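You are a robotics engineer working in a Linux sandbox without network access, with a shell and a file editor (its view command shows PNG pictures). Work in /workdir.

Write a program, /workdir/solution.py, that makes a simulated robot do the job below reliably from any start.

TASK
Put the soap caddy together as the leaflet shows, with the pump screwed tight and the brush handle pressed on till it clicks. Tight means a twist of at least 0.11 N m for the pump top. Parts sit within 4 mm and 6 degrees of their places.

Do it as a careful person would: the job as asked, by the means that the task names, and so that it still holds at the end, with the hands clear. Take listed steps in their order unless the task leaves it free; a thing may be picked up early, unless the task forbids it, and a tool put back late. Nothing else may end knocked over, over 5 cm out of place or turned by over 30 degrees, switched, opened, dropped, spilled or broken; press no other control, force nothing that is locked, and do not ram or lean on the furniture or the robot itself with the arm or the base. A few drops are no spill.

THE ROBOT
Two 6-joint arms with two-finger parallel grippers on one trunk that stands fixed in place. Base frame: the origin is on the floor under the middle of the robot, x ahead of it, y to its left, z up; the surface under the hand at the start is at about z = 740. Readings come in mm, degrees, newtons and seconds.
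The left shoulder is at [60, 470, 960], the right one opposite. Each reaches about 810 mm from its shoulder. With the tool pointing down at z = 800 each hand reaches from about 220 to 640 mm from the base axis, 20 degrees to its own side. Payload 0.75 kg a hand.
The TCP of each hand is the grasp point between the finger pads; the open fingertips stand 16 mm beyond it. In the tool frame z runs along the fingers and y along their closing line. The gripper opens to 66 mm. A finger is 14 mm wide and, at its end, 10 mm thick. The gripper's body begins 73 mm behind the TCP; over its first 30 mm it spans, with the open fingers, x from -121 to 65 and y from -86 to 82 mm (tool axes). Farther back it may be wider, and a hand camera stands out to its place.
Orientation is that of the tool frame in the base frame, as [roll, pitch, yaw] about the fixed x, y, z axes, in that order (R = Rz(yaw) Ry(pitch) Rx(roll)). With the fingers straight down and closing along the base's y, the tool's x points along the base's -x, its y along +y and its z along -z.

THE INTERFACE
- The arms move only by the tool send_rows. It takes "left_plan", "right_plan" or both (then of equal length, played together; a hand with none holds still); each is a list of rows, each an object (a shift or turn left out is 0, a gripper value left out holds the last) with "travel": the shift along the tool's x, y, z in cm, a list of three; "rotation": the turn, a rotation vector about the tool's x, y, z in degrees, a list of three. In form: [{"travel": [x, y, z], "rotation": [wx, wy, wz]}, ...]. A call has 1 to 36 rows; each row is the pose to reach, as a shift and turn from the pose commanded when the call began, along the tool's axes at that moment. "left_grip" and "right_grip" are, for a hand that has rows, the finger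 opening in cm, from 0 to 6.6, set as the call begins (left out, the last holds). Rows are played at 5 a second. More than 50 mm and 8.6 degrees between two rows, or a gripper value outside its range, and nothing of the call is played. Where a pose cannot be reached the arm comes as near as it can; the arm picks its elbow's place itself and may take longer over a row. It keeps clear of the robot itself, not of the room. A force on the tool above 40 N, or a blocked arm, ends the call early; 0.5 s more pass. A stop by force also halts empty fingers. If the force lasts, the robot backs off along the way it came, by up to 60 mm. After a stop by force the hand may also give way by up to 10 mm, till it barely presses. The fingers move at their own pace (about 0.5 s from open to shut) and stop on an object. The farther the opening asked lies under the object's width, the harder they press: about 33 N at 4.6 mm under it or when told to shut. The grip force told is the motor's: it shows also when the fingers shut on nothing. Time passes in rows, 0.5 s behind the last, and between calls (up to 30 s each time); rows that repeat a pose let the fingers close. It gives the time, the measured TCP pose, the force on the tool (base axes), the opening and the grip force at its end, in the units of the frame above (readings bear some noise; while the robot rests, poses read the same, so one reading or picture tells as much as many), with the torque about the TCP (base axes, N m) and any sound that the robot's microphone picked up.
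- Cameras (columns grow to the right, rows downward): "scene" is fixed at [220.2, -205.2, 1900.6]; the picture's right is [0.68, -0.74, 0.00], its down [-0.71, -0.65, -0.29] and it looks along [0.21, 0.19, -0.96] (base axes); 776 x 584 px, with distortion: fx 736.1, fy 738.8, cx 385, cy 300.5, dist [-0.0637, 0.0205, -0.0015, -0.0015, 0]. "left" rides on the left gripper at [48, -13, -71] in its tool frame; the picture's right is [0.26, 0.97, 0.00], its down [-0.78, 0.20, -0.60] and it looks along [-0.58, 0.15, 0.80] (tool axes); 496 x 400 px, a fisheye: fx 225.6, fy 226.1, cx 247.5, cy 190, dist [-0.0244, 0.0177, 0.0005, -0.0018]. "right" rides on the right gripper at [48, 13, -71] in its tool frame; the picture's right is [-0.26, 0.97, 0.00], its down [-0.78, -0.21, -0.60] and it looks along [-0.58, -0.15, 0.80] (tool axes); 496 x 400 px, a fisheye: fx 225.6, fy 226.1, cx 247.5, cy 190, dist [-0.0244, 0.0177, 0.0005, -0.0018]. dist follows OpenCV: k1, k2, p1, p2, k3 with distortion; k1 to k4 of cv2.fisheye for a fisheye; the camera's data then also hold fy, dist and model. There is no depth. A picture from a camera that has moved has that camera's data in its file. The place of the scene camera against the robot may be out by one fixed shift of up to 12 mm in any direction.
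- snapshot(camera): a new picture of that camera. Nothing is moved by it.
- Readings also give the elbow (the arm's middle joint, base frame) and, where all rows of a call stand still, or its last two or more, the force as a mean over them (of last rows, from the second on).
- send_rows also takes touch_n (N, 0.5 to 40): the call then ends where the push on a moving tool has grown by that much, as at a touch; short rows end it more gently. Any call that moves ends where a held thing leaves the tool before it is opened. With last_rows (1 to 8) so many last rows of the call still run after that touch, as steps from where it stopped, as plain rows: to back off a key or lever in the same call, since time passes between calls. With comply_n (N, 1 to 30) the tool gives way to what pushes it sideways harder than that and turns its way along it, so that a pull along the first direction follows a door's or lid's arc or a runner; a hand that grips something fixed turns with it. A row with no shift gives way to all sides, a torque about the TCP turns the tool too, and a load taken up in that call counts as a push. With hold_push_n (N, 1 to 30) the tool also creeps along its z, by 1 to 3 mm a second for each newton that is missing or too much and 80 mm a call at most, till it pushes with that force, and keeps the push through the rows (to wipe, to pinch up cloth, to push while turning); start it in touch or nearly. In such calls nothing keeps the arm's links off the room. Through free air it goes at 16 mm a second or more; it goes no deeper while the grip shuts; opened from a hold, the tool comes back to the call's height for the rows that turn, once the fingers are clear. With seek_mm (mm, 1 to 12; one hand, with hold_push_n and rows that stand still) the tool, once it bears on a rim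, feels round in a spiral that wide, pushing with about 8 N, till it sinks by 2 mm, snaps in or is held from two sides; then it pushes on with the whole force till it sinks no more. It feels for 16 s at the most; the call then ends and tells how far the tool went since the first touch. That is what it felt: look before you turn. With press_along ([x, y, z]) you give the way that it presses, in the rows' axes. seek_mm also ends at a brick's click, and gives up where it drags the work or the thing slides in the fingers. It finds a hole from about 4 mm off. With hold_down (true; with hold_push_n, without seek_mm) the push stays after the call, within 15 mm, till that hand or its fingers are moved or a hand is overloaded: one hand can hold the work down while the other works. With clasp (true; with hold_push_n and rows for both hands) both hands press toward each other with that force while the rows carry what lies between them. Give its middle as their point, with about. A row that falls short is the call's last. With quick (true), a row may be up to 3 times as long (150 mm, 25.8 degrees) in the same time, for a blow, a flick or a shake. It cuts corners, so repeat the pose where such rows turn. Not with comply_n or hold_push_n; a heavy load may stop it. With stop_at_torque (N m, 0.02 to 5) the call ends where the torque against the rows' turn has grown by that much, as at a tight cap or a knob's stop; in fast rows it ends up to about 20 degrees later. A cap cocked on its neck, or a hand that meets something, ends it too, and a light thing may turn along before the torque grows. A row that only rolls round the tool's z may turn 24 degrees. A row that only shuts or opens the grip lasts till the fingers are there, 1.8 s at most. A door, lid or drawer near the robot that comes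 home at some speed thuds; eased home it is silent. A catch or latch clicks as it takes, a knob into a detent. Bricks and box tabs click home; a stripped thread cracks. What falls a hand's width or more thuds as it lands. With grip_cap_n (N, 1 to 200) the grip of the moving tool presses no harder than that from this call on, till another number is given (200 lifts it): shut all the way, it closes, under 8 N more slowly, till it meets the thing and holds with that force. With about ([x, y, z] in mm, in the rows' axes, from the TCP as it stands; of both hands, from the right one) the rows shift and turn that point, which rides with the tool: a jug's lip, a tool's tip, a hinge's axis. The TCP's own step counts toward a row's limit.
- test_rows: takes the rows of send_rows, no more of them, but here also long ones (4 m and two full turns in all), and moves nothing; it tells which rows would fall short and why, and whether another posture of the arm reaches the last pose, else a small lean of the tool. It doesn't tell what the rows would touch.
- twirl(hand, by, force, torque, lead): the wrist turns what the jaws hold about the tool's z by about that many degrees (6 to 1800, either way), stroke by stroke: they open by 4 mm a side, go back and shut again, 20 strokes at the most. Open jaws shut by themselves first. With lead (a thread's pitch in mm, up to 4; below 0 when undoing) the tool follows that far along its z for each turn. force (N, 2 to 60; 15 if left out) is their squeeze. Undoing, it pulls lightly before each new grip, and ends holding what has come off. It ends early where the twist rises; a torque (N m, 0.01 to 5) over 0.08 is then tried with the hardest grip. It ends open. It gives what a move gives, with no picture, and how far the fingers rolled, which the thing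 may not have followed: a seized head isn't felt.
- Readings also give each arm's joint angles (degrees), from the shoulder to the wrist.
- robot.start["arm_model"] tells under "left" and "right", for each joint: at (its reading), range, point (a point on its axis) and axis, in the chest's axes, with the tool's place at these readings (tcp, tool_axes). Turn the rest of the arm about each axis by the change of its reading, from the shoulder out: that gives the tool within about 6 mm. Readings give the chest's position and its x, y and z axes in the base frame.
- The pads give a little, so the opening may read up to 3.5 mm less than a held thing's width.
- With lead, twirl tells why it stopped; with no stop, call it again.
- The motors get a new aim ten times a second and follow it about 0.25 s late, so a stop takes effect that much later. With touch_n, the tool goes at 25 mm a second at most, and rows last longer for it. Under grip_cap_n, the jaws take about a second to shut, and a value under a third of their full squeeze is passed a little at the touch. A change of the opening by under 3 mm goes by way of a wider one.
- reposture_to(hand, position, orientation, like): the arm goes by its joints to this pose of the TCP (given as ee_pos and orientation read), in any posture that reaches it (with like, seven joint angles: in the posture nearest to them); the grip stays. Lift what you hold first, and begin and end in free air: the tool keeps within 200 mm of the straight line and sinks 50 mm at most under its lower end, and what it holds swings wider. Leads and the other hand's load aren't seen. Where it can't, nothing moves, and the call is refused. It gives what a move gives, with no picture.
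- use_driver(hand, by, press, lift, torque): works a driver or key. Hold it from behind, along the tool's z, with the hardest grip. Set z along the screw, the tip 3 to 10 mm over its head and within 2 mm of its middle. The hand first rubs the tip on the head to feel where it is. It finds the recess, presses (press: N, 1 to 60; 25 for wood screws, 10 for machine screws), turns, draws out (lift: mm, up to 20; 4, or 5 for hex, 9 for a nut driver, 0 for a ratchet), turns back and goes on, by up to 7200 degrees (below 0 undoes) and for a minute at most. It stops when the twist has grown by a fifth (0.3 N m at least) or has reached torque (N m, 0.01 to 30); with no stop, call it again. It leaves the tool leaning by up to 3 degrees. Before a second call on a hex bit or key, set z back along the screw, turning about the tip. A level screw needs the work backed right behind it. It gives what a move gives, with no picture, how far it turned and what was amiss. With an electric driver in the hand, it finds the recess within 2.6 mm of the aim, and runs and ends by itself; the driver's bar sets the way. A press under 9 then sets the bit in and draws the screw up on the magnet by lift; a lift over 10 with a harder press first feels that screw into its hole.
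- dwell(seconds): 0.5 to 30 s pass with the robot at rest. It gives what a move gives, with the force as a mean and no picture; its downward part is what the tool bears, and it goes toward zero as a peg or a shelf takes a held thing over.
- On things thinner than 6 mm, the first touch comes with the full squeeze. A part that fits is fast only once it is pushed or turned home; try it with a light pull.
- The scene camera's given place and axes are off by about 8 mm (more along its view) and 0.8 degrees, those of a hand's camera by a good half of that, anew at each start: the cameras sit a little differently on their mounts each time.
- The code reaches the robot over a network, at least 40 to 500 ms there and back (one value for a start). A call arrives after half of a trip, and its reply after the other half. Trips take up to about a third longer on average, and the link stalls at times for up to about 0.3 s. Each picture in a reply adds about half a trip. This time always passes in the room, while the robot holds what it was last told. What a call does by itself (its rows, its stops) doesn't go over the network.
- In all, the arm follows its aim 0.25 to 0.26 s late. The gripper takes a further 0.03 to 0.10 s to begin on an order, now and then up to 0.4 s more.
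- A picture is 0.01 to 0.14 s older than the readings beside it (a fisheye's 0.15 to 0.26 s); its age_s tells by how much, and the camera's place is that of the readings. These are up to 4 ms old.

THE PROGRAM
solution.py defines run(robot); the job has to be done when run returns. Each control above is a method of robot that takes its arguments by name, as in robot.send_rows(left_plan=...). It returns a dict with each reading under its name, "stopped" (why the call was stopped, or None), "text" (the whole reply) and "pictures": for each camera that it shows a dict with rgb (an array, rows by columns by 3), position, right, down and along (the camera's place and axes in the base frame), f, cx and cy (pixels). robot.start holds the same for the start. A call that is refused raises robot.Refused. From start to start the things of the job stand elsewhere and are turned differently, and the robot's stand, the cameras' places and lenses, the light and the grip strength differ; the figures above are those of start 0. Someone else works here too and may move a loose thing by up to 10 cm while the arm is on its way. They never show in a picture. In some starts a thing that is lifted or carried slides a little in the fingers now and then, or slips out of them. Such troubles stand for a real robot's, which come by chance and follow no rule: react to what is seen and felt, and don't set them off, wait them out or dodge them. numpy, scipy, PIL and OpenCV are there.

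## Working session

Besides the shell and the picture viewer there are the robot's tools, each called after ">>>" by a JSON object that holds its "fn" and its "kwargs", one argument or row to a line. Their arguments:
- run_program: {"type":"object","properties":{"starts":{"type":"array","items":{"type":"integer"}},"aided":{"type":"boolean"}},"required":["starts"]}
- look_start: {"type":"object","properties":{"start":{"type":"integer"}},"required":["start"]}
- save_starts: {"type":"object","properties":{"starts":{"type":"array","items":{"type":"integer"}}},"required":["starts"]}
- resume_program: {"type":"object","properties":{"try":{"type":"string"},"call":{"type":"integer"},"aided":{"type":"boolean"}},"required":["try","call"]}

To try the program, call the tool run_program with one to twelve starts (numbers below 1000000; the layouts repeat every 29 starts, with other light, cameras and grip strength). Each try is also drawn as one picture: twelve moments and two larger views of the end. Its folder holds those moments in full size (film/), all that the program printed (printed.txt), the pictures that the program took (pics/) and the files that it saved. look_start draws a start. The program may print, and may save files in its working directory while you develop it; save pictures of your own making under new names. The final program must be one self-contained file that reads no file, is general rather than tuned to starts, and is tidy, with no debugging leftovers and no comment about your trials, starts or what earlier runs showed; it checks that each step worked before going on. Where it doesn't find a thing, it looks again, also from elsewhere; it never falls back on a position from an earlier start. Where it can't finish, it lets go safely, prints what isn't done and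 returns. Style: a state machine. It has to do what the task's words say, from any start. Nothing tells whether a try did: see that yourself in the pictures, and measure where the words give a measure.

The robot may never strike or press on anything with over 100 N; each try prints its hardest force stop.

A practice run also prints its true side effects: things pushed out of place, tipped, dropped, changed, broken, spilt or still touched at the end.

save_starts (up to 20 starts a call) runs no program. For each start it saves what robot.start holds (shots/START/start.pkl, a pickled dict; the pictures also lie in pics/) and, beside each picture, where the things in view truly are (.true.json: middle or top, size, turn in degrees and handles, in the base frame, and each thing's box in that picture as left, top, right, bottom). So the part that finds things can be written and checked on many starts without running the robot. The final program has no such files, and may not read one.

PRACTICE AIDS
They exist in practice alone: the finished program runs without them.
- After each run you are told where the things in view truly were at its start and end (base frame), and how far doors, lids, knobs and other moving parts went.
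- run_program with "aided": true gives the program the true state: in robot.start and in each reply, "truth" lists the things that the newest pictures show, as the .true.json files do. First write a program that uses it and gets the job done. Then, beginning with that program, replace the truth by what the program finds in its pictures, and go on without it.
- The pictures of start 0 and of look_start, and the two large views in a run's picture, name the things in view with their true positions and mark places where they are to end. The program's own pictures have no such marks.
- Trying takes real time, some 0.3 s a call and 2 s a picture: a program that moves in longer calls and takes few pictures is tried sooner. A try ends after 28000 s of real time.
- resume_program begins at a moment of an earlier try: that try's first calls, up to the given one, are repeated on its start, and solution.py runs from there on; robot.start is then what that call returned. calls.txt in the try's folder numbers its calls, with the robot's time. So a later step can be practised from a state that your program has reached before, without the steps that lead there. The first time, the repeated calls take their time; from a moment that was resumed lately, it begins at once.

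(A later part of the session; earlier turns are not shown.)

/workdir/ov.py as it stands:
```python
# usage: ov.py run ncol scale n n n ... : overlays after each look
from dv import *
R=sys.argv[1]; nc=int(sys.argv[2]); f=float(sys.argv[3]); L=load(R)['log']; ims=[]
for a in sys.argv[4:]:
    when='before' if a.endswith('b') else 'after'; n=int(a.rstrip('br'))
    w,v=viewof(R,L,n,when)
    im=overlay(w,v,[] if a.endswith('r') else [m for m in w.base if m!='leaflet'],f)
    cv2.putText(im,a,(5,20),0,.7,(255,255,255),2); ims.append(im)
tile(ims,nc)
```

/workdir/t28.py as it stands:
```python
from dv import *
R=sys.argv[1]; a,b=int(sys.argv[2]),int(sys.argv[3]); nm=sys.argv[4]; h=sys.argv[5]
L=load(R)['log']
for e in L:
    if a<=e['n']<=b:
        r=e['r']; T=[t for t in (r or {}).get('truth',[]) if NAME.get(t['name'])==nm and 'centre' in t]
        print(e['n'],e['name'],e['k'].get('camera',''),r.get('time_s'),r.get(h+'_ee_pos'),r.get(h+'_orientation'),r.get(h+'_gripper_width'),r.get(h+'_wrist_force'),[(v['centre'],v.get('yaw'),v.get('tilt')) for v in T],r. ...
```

```bash
cd /workdir; export OMP_NUM_THREADS=1 OPENBLAS_NUM_THREADS=1; python t28.py 043_start194 258 298 pump right | cut -c1-220; sed -n 298,354p src/h_job.py
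```

```text
258 snapshot right None None None None None [([582.0, -260.0, 756.0], -82.0, 99)] 
259 send_rows  581.0 [556.1, -254.1, 790.3] [174.0, -16.3, -30.6] 42.1 [-4.3, -3.8, 0.8] [([582.0, -260.0, 756.0], -82.0, 99)] 
260 snapshot right None None None None None [([582.0, -260.0, 756.0], -82.0, 99)] 
261 send_rows  584.4 [555.6, -257.8, 784.3] [174.6, -17.2, -30.8] 42.1 [-2.4, -2.0, 1.6] [([582.0, -260.0, 756.0], -82.0, 99)] 
262 send_rows  586.6 [556.8, -256.1, 787.2] [175.2, -17.0, -31.3] 42.1 [0.7, 1.5, 1.4] [([582.0, -260.0, 756.0], -82.0, 99)] 
263 send_rows  588.6 [562.5, -261.8, 758.6] [174.8, -16.9, -31.1] 42.1 [-4.4, -2.4, 1.7] [([582.0, -260.0, 756.0], -82.0, 99)] 
264 send_rows  590.1 [564.3, -262.0, 759.1] [175.0, -17.4, -31.0] 28.9 [-2.9, -2.1, 1.7] [([584.0, -258.0, 756.0], -84.0, 98)] 
265 send_rows  591.9 [563.8, -261.8, 793.4] [174.8, -17.1, -31.0] 28.9 [-0.2, 0.2, -3.0] [([584.0, -258.0, 791.0], -86.0, 98)] 
266 snapshot right None None None None None [([584.0, -258.0, 791.0], -86.0, 98)] 
267 send_rows  598.4 [415.4, 91.6, 974.0] [176.0, 77.6, -125.9] 28.9 [1.2, 0.8, 0.6] [([419.0, 96.0, 960.0], 65.0, 2)] 
268 send_rows  605.7 [415.2, 91.5, 971.9] [175.7, 77.5, -126.3] 28.9 [-0.3, -0.1, 0.9] [([418.0, 96.0, 958.0], 65.0, 2)] 
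269 snapshot right None None None None None [([418.0, 96.0, 958.0], 65.0, 2)] 
270 snapshot left None None None None None [([418.0, 96.0, 958.0], 65.0, 2)] 
271 send_rows  611.0 [413.1, 93.3, 942.6] [179.9, 78.7, -122.4] 28.9 [0.4, 0.7, 1.5] [([416.0, 98.0, 929.0], 65.0, 0)] 
272 send_rows  613.2 [412.4, 93.3, 936.2] [179.9, 79.2, -122.3] 28.9 [0.2, 2.0, 1.5] [([416.0, 98.0, 923.0], 65.0, 1)] 
273 snapshot right None None None None None [([415.0, 98.0, 922.0], 65.0, 1)] 
274 snapshot left None None None None None [([415.0, 98.0, 922.0], 65.0, 1)] 
275 send_rows  617.6 [412.3, 94.4, 936.4] [179.3, 79.2, -122.6] 28.9 [-0.1, 0.6, 1.3] [([415.0, 99.0, 923.0], 66.0, 1)] 
276 send_rows  619.2 [412.2, 94.3, 919.1] [178.7, 79.0, -123.2] 28.9 [-0.5, -0.1, 1.3] [([415.0, 99.0, 906.0], 66.0, 1)] 
277 send_rows  620.6 [412.3, 94.0, 905.6] [178.8, 79.0, -123.2] 28.9 [-0.7, -1.2, 1.5] [([415.0, 99.0, 892.0], 66.0, 1)] 
278 send_rows  622.0 [412.5, 94.0, 893.0] [178.7, 78.9, -123.3] 28.9 [-1.9, -3.6, 1.5] [([415.0, 99.0, 879.0], 66.0, 1)] 
279 send_rows  623.4 [412.5, 94.0, 880.7] [178.8, 78.7, -123.2] 28.9 [-1.8, -4.1, 0.6] [([415.0, 99.0, 867.0], 66.0, 1)] 
280 snapshot right None None None None None [([415.0, 99.0, 867.0], 66.0, 1)] 
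281 snapshot left None None None None None [([415.0, 99.0, 867.0], 66.0, 1)] 
282 send_rows  635.4 [412.7, 93.3, 880.2] [178.0, 79.3, -123.8] 28.9 [0.1, 0.1, 2.0] [([415.0, 99.0, 867.0], 66.0, 1)] 
283 send_rows  637.5 [412.9, 94.4, 880.5] [179.4, 79.5, -122.4] 28.9 [0.9, 1.4, 1.9] [([415.0, 100.0, 867.0], 66.0, 1)] 
284 send_rows  639.7 [412.7, 94.2, 880.5] [178.7, 79.2, -123.2] 28.9 [0.3, 0.9, 1.3] [([415.0, 100.0, 867.0], 66.0, 1)] 
285 send_rows  641.1 [413.9, 95.6, 875.0] [-178.4, 79.9, -120.2] 28.9 [-1.8, -4.4, 6.0] [([416.0, 101.0, 862.0], 66.0, 1)] 
286 send_rows  642.8 [414.1, 95.6, 874.7] [-177.7, 80.0, -119.6] 28.9 [-0.5, -1.4, 9.4] [([417.0, 101.0, 861.0], 66.0, 1)] 
287 snapshot right None None None None None [([417.0, 101.0, 861.0], 66.0, 1)] 
288 snapshot left None None None None None [([417.0, 101.0, 861.0], 66.0, 1)] 
289 send_rows  645.7 [414.1, 95.6, 874.5] [-177.7, 80.0, -119.6] 28.9 [-0.6, 0.0, 1.3] [([417.0, 101.0, 861.0], 66.0, 1)] 
290 send_rows  646.5 [414.1, 95.7, 874.8] [-177.6, 80.0, -119.4] 28.9 [0.1, -0.6, -0.3] [([417.0, 101.0, 861.0], 66.0, 1)] 
291 send_rows  647.8 [414.1, 95.7, 875.0] [-177.6, 80.0, -119.4] 41.7 [0.7, 1.8, -0.3] [([418.0, 100.0, 861.0], 70.0, 21)] 
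292 send_rows  650.2 [386.8, 49.4, 884.3] [-175.9, 80.1, -117.7] 41.7 [2.5, 3.8, -3.3] [([418.0, 100.0, 861.0], 70.0, 21)] 
293 snapshot right None None None None None [([418.0, 100.0, 861.0], 70.0, 21)] 
294 snapshot left None None None None None [([418.0, 100.0, 861.0], 70.0, 21)] 
295 dwell  666.6 [386.6, 48.3, 886.9] [-175.7, 80.4, -117.5] 41.7 [1.3, 2.4, -1.6] [([418.0, 100.0, 861.0], 70.0, 21)] 
296 send_rows  667.4 [386.6, 48.2, 886.9] [-175.7, 80.3, -117.5] 41.7 [0.4, 0.1, -0.9] [([418.0, 100.0, 861.0], 70.0, 21)] 
297 send_rows  668.1 [386.6, 48.3, 887.0] [-175.7, 80.3, -117.5] 41.7 [-0.2, 0.8, -1.1] [([418.0, 100.0, 861.0], 70.0, 21)] 
298 send_rows  670.1 [367.4, 14.1, 893.1] [-174.9, 80.2, -116.7] 41.7 [1.7, 3.1, -3.5] [([418.0, 100.0, 861.0], 70.0, 21)] 
            if unlike(name, planned, world.where(name)) > 15:
                print(f"The {name} has moved.")
                return self.choose
        return self.grip

    def grip(self):
        """Closes the fingers on the part; a hand that held it out lets go."""
        rig, world, name, hand, grip = self.rig, self.world, self.name, self.hand, self.leg.grip
        M, holder = self.grip_pose(), world.holder[name]
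        rig.arrive(hand, backed(M, sunk(name, grip) + 4), FINGERTIP, M[:3, 2], 1.0)
        over_table = apply(M, finger_shape(grip.opening).corners)[:, 2].min() - TABLE
        rig.line(hand, shifted(M, -(over_table + 1.5) * UP) if over_table < 3 else M, 6, touching=True)
        if grip.width == 0:
            return self.drag
        width = rig.fingers(hand, 0)
        print("  width", width, "of", grip.width, between(M, world.where(hand)))  # DEV
        if not max(EMPTY, grip.width - 5) < width < grip.width + 3:
            raise Trouble(f"the fingers missed the {name}")
        off = apply(inv(M), apply(world.where(hand), FINGERTIP))[1] * M[:3, 1]
        self.origin, self.clicks = shifted(world.where(name), off), rig.clicks
        world.put(name, self.origin, hand, [1.5, 0.7, 1.5, 1.5, 2, 1.5])
        rig.friction[hand].drift(0.15)
        if holder in HANDS:
            rig.withdraw(holder, world.opening[holder] + 13)
            self.origin = None
        elif holder == "stand":
            world.loosen(holder, [2, 2, 0.3, 0.3, 0.3, 2])
        return self.centre if self.clicked() else self.lift

    def drag(self):
        """Slides the part over the table under the fingertips."""
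        rig, world, name, hand = self.rig, self.world, self.name, self.hand
        start, end = world.where(hand), self.over(self.leg.place.seat, 0)
        rig.press(hand, shifted(start, -UP), DRAG_PUSH, FINGERTIP)
        rig.line(hand, end, 6, touching=True, pushes=DRAG_PUSH)
        world.put(name, self.leg.place.seat, None, [15, 15, 0.2, 0.2, 0.2, 8])
        rig.withdraw(hand, self.leg.grip.opening)
        return self.check

    def lift(self):
        """Lifts the part clear and looks how it hangs in the fingers."""
        rig, world, name, hand = self.rig, self.world, self.name, self.hand
        if self.origin is not None:
            rig.line(hand, shifted(world.where(hand), self.planner.rise(name) * UP), 8)
        self.look_at_load(hand)
        if world.held(hand) != name:
            return self.choose
        grip = self.held_grip()
        print("  slid", between(inv(self.leg.grip.tool), inv(grip.tool)), "sunk", sunk(name, grip), sunk(name, self.leg.grip))  # DEV
        if self.origin is not None and sunk(name, grip) < min(8, sunk(name, self.leg.grip) - 4):
            print(f"The {name} has slid to the fingertips.")
            return self.put_back
        return self.choose if self.has_slid() else self.carry

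    def put_back(self):
        self.rig.line(self.hand, self.over(self.origin, 0), 6, touching=True)
        self.leg = self.leg._replace(place=Place(None, self.origin))
```

```bash
cd /workdir; export OMP_NUM_THREADS=1 OPENBLAS_NUM_THREADS=1; python ov.py 043_start194 3 1.3 280 287 293 281 288 294; python t28.py 043_start194 273 290 bottle right | cut -c1-220
```

```text
273 snapshot right None None None None None [([408.0, 99.0, 813.0], 51.0, 0)] 
274 snapshot left None None None None None [([408.0, 99.0, 813.0], 51.0, 0)] 
275 send_rows  617.6 [412.3, 94.4, 936.4] [179.3, 79.2, -122.6] 28.9 [-0.1, 0.6, 1.3] [([408.0, 99.0, 813.0], 51.0, 0)] 
276 send_rows  619.2 [412.2, 94.3, 919.1] [178.7, 79.0, -123.2] 28.9 [-0.5, -0.1, 1.3] [([408.0, 99.0, 813.0], 51.0, 0)] 
277 send_rows  620.6 [412.3, 94.0, 905.6] [178.8, 79.0, -123.2] 28.9 [-0.7, -1.2, 1.5] [([408.0, 99.0, 813.0], 51.0, 0)] 
278 send_rows  622.0 [412.5, 94.0, 893.0] [178.7, 78.9, -123.3] 28.9 [-1.9, -3.6, 1.5] [([408.0, 99.0, 813.0], 51.0, 0)] 
279 send_rows  623.4 [412.5, 94.0, 880.7] [178.8, 78.7, -123.2] 28.9 [-1.8, -4.1, 0.6] [([408.0, 99.0, 813.0], 51.0, 0)] 
280 snapshot right None None None None None [([408.0, 99.0, 813.0], 51.0, 0)] 
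281 snapshot left None None None None None [([408.0, 99.0, 813.0], 51.0, 0)] 
282 send_rows  635.4 [412.7, 93.3, 880.2] [178.0, 79.3, -123.8] 28.9 [0.1, 0.1, 2.0] [([408.0, 100.0, 813.0], 51.0, 0)] 
283 send_rows  637.5 [412.9, 94.4, 880.5] [179.4, 79.5, -122.4] 28.9 [0.9, 1.4, 1.9] [([408.0, 100.0, 813.0], 51.0, 0)] 
284 send_rows  639.7 [412.7, 94.2, 880.5] [178.7, 79.2, -123.2] 28.9 [0.3, 0.9, 1.3] [([408.0, 100.0, 813.0], 51.0, 0)] 
285 send_rows  641.1 [413.9, 95.6, 875.0] [-178.4, 79.9, -120.2] 28.9 [-1.8, -4.4, 6.0] [([409.0, 101.0, 813.0], 51.0, 1)] 
286 send_rows  642.8 [414.1, 95.6, 874.7] [-177.7, 80.0, -119.6] 28.9 [-0.5, -1.4, 9.4] [([409.0, 101.0, 813.0], 51.0, 1)] 
287 snapshot right None None None None None [([409.0, 101.0, 813.0], 51.0, 1)] 
288 snapshot left None None None None None [([409.0, 101.0, 813.0], 51.0, 1)] 
289 send_rows  645.7 [414.1, 95.6, 874.5] [-177.7, 80.0, -119.6] 28.9 [-0.6, 0.0, 1.3] [([409.0, 101.0, 813.0], 51.0, 0)] 
290 send_rows  646.5 [414.1, 95.7, 874.8] [-177.6, 80.0, -119.4] 28.9 [0.1, -0.6, -0.3] [([409.0, 101.0, 813.0], 51.0, 0)] 
```

View /workdir/v/a.png

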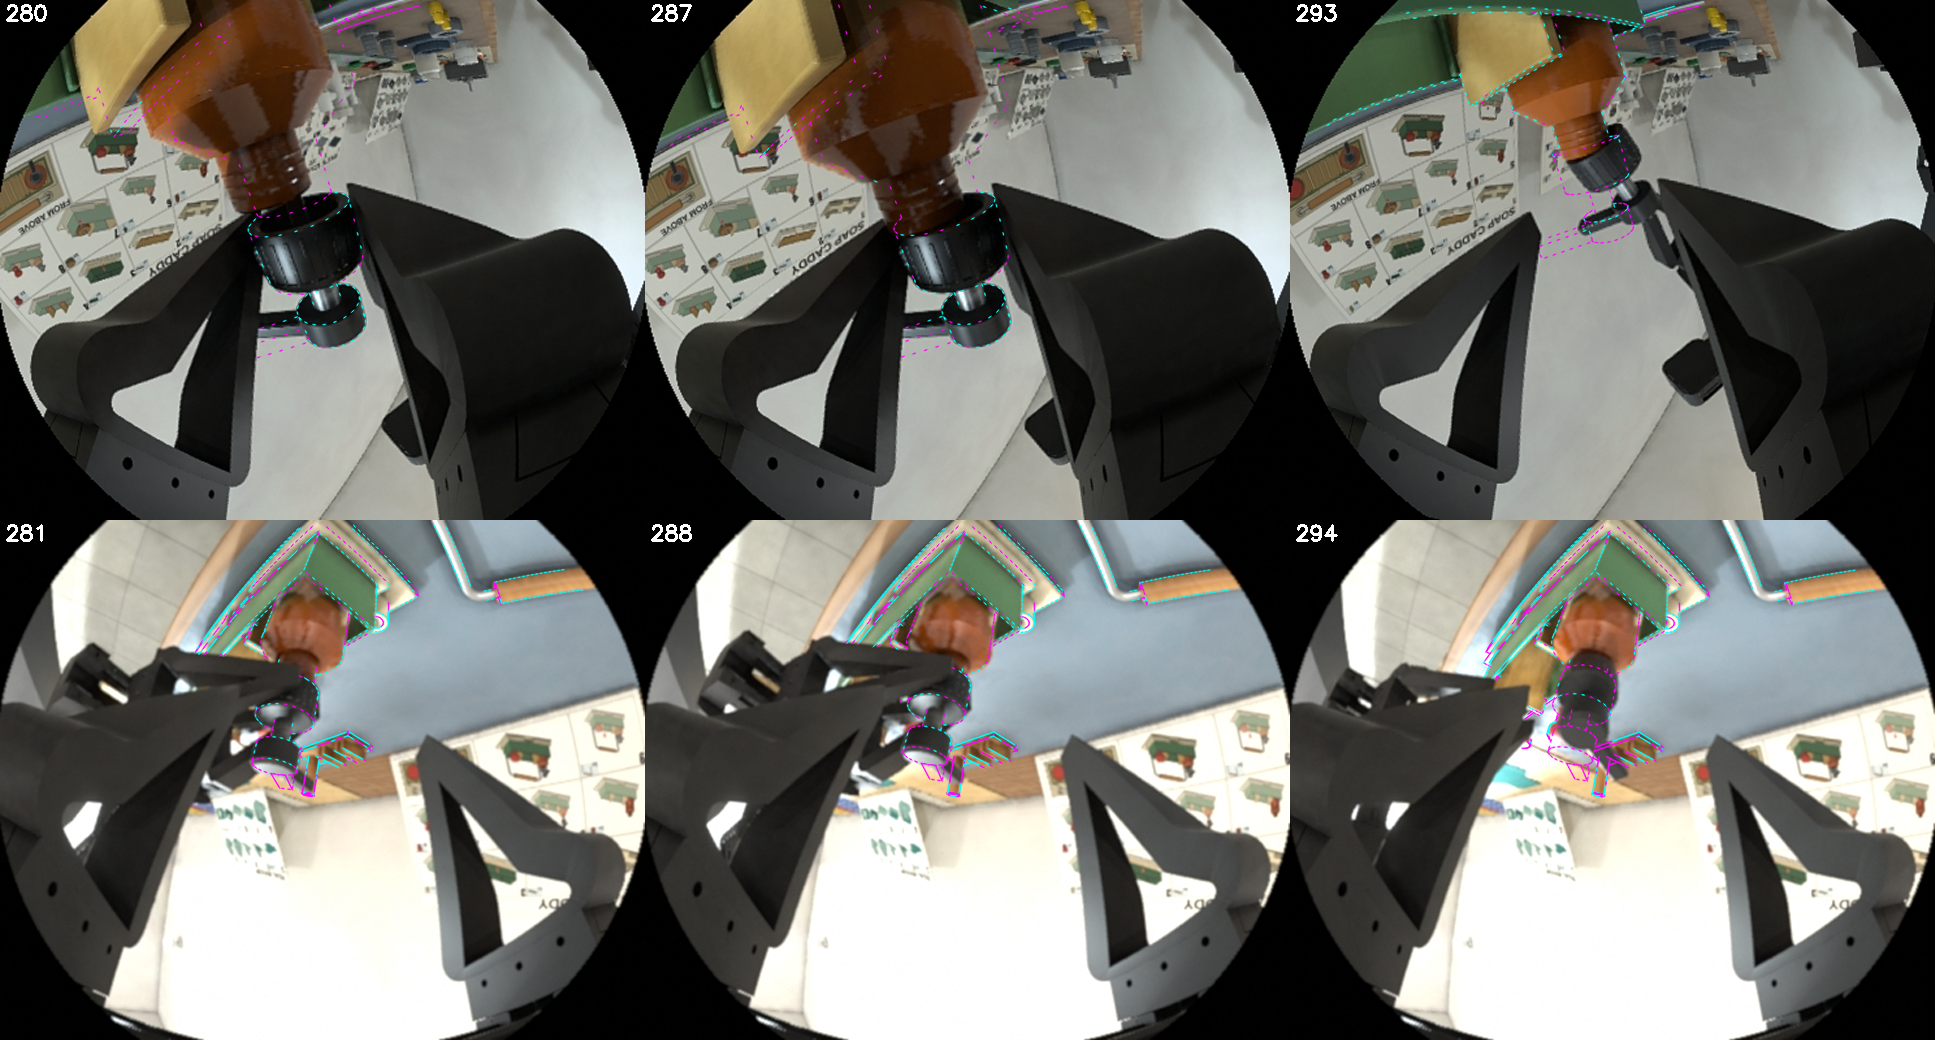

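```bash
cd /workdir; export OMP_NUM_THREADS=1 OPENBLAS_NUM_THREADS=1; python ov.py 043_start194 3 1.3 269b 269 273 270b 270 274; grep -n -A22 '^268 insert' runs/043_start194/trace.txt | cut -c1-330
```

```text
250:268 insert pump t=606 real=1205
251-   look 269 right 0.2s pump 0.91/0 bottle -
252-   look 270 left 3.4s pump 0.90/3 bottle 0.81/2 dish 0.93/2 frame 0.79/5 stand 0.90/0 rail 0.97/1
253-   look 270 left 3.2s pump 0.90/2 bottle 0.82/2 dish 0.92/2 frame 0.79/5 stand 0.90/1 rail 0.97/0
254-   look 269 right 1.1s pump 0.91/1 bottle -
255-    arrive [-0.2  0.3 -0.3] [-0.   1.1  1.4 -2.3 -5.8  0.9]
256-   look 273 right 0.7s pump 0.91/0
257-   look 274 left 3.5s pump 0.88/1 dish 0.91/1 frame 0.77/1 stand 0.87/0 bottle 0.80/0 rail 0.94/0
258-  hover [ 1.  -0.5 65.9  0.3  0.1 -0. ] [0.4 1.  0.4 0.4 0.3 3.2]
259-    arrive [-0.1  0.6  0.6] [-0.7  0.4  0.1 -7.2 -3.2  5. ]
260-  settled [-0.2 -0.6 66.1  0.2  0.2 -0. ]
261-  lowered 48.5 [-0.2 -0.8 48.7 -0.   0.1  0. ]
262-  lowered 35.8 [ 0.  -0.7 35.2 -0.   0.1  0. ]
263-  lowered 23.2 [-0.1 -0.5 22.6 -0.1  0.  -0. ]
264-  lowered 10.5 [-0.2 -0.6 10.3 -0.2 -0.1 -0. ]
265-   look 280 right 0.5s pump 0.86/0 bottle 0.35/4 p1 0.80/6
266-   look 281 left 0.9s pump 0.43/0 dish 0.92/1 frame 0.81/2 stand 0.76/0 rail 0.95/0 bottle 0.67/1
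267-   look 281 left 0.9s pump 0.71/2 dish 0.94/1 frame 0.82/2 stand 0.78/0 rail 0.95/0 bottle 0.79/1
268-   look 280 right 1.0s pump 0.87/0 bottle 0.32/1 p1 0.55/11 frame 0.28/0
269-   adopt pump [0.79] [0. 0. 0. 0. 0. 0.]
270-   adopt pump [0.81, 0.81, 0.81, 0.81, 0.81] [0. 0. 0. 0. 0. 0.]
271-  hover [ 0.2 -0.4  8.4 -0.3 -0.3  0. ] [0.4 0.9 0.5 0.4 0.3 3.1]
272-    arrive [-0.2 -0.8 -0.6] [-1.4  0.4  2.4 -6.7 -4.5  7.1]
```

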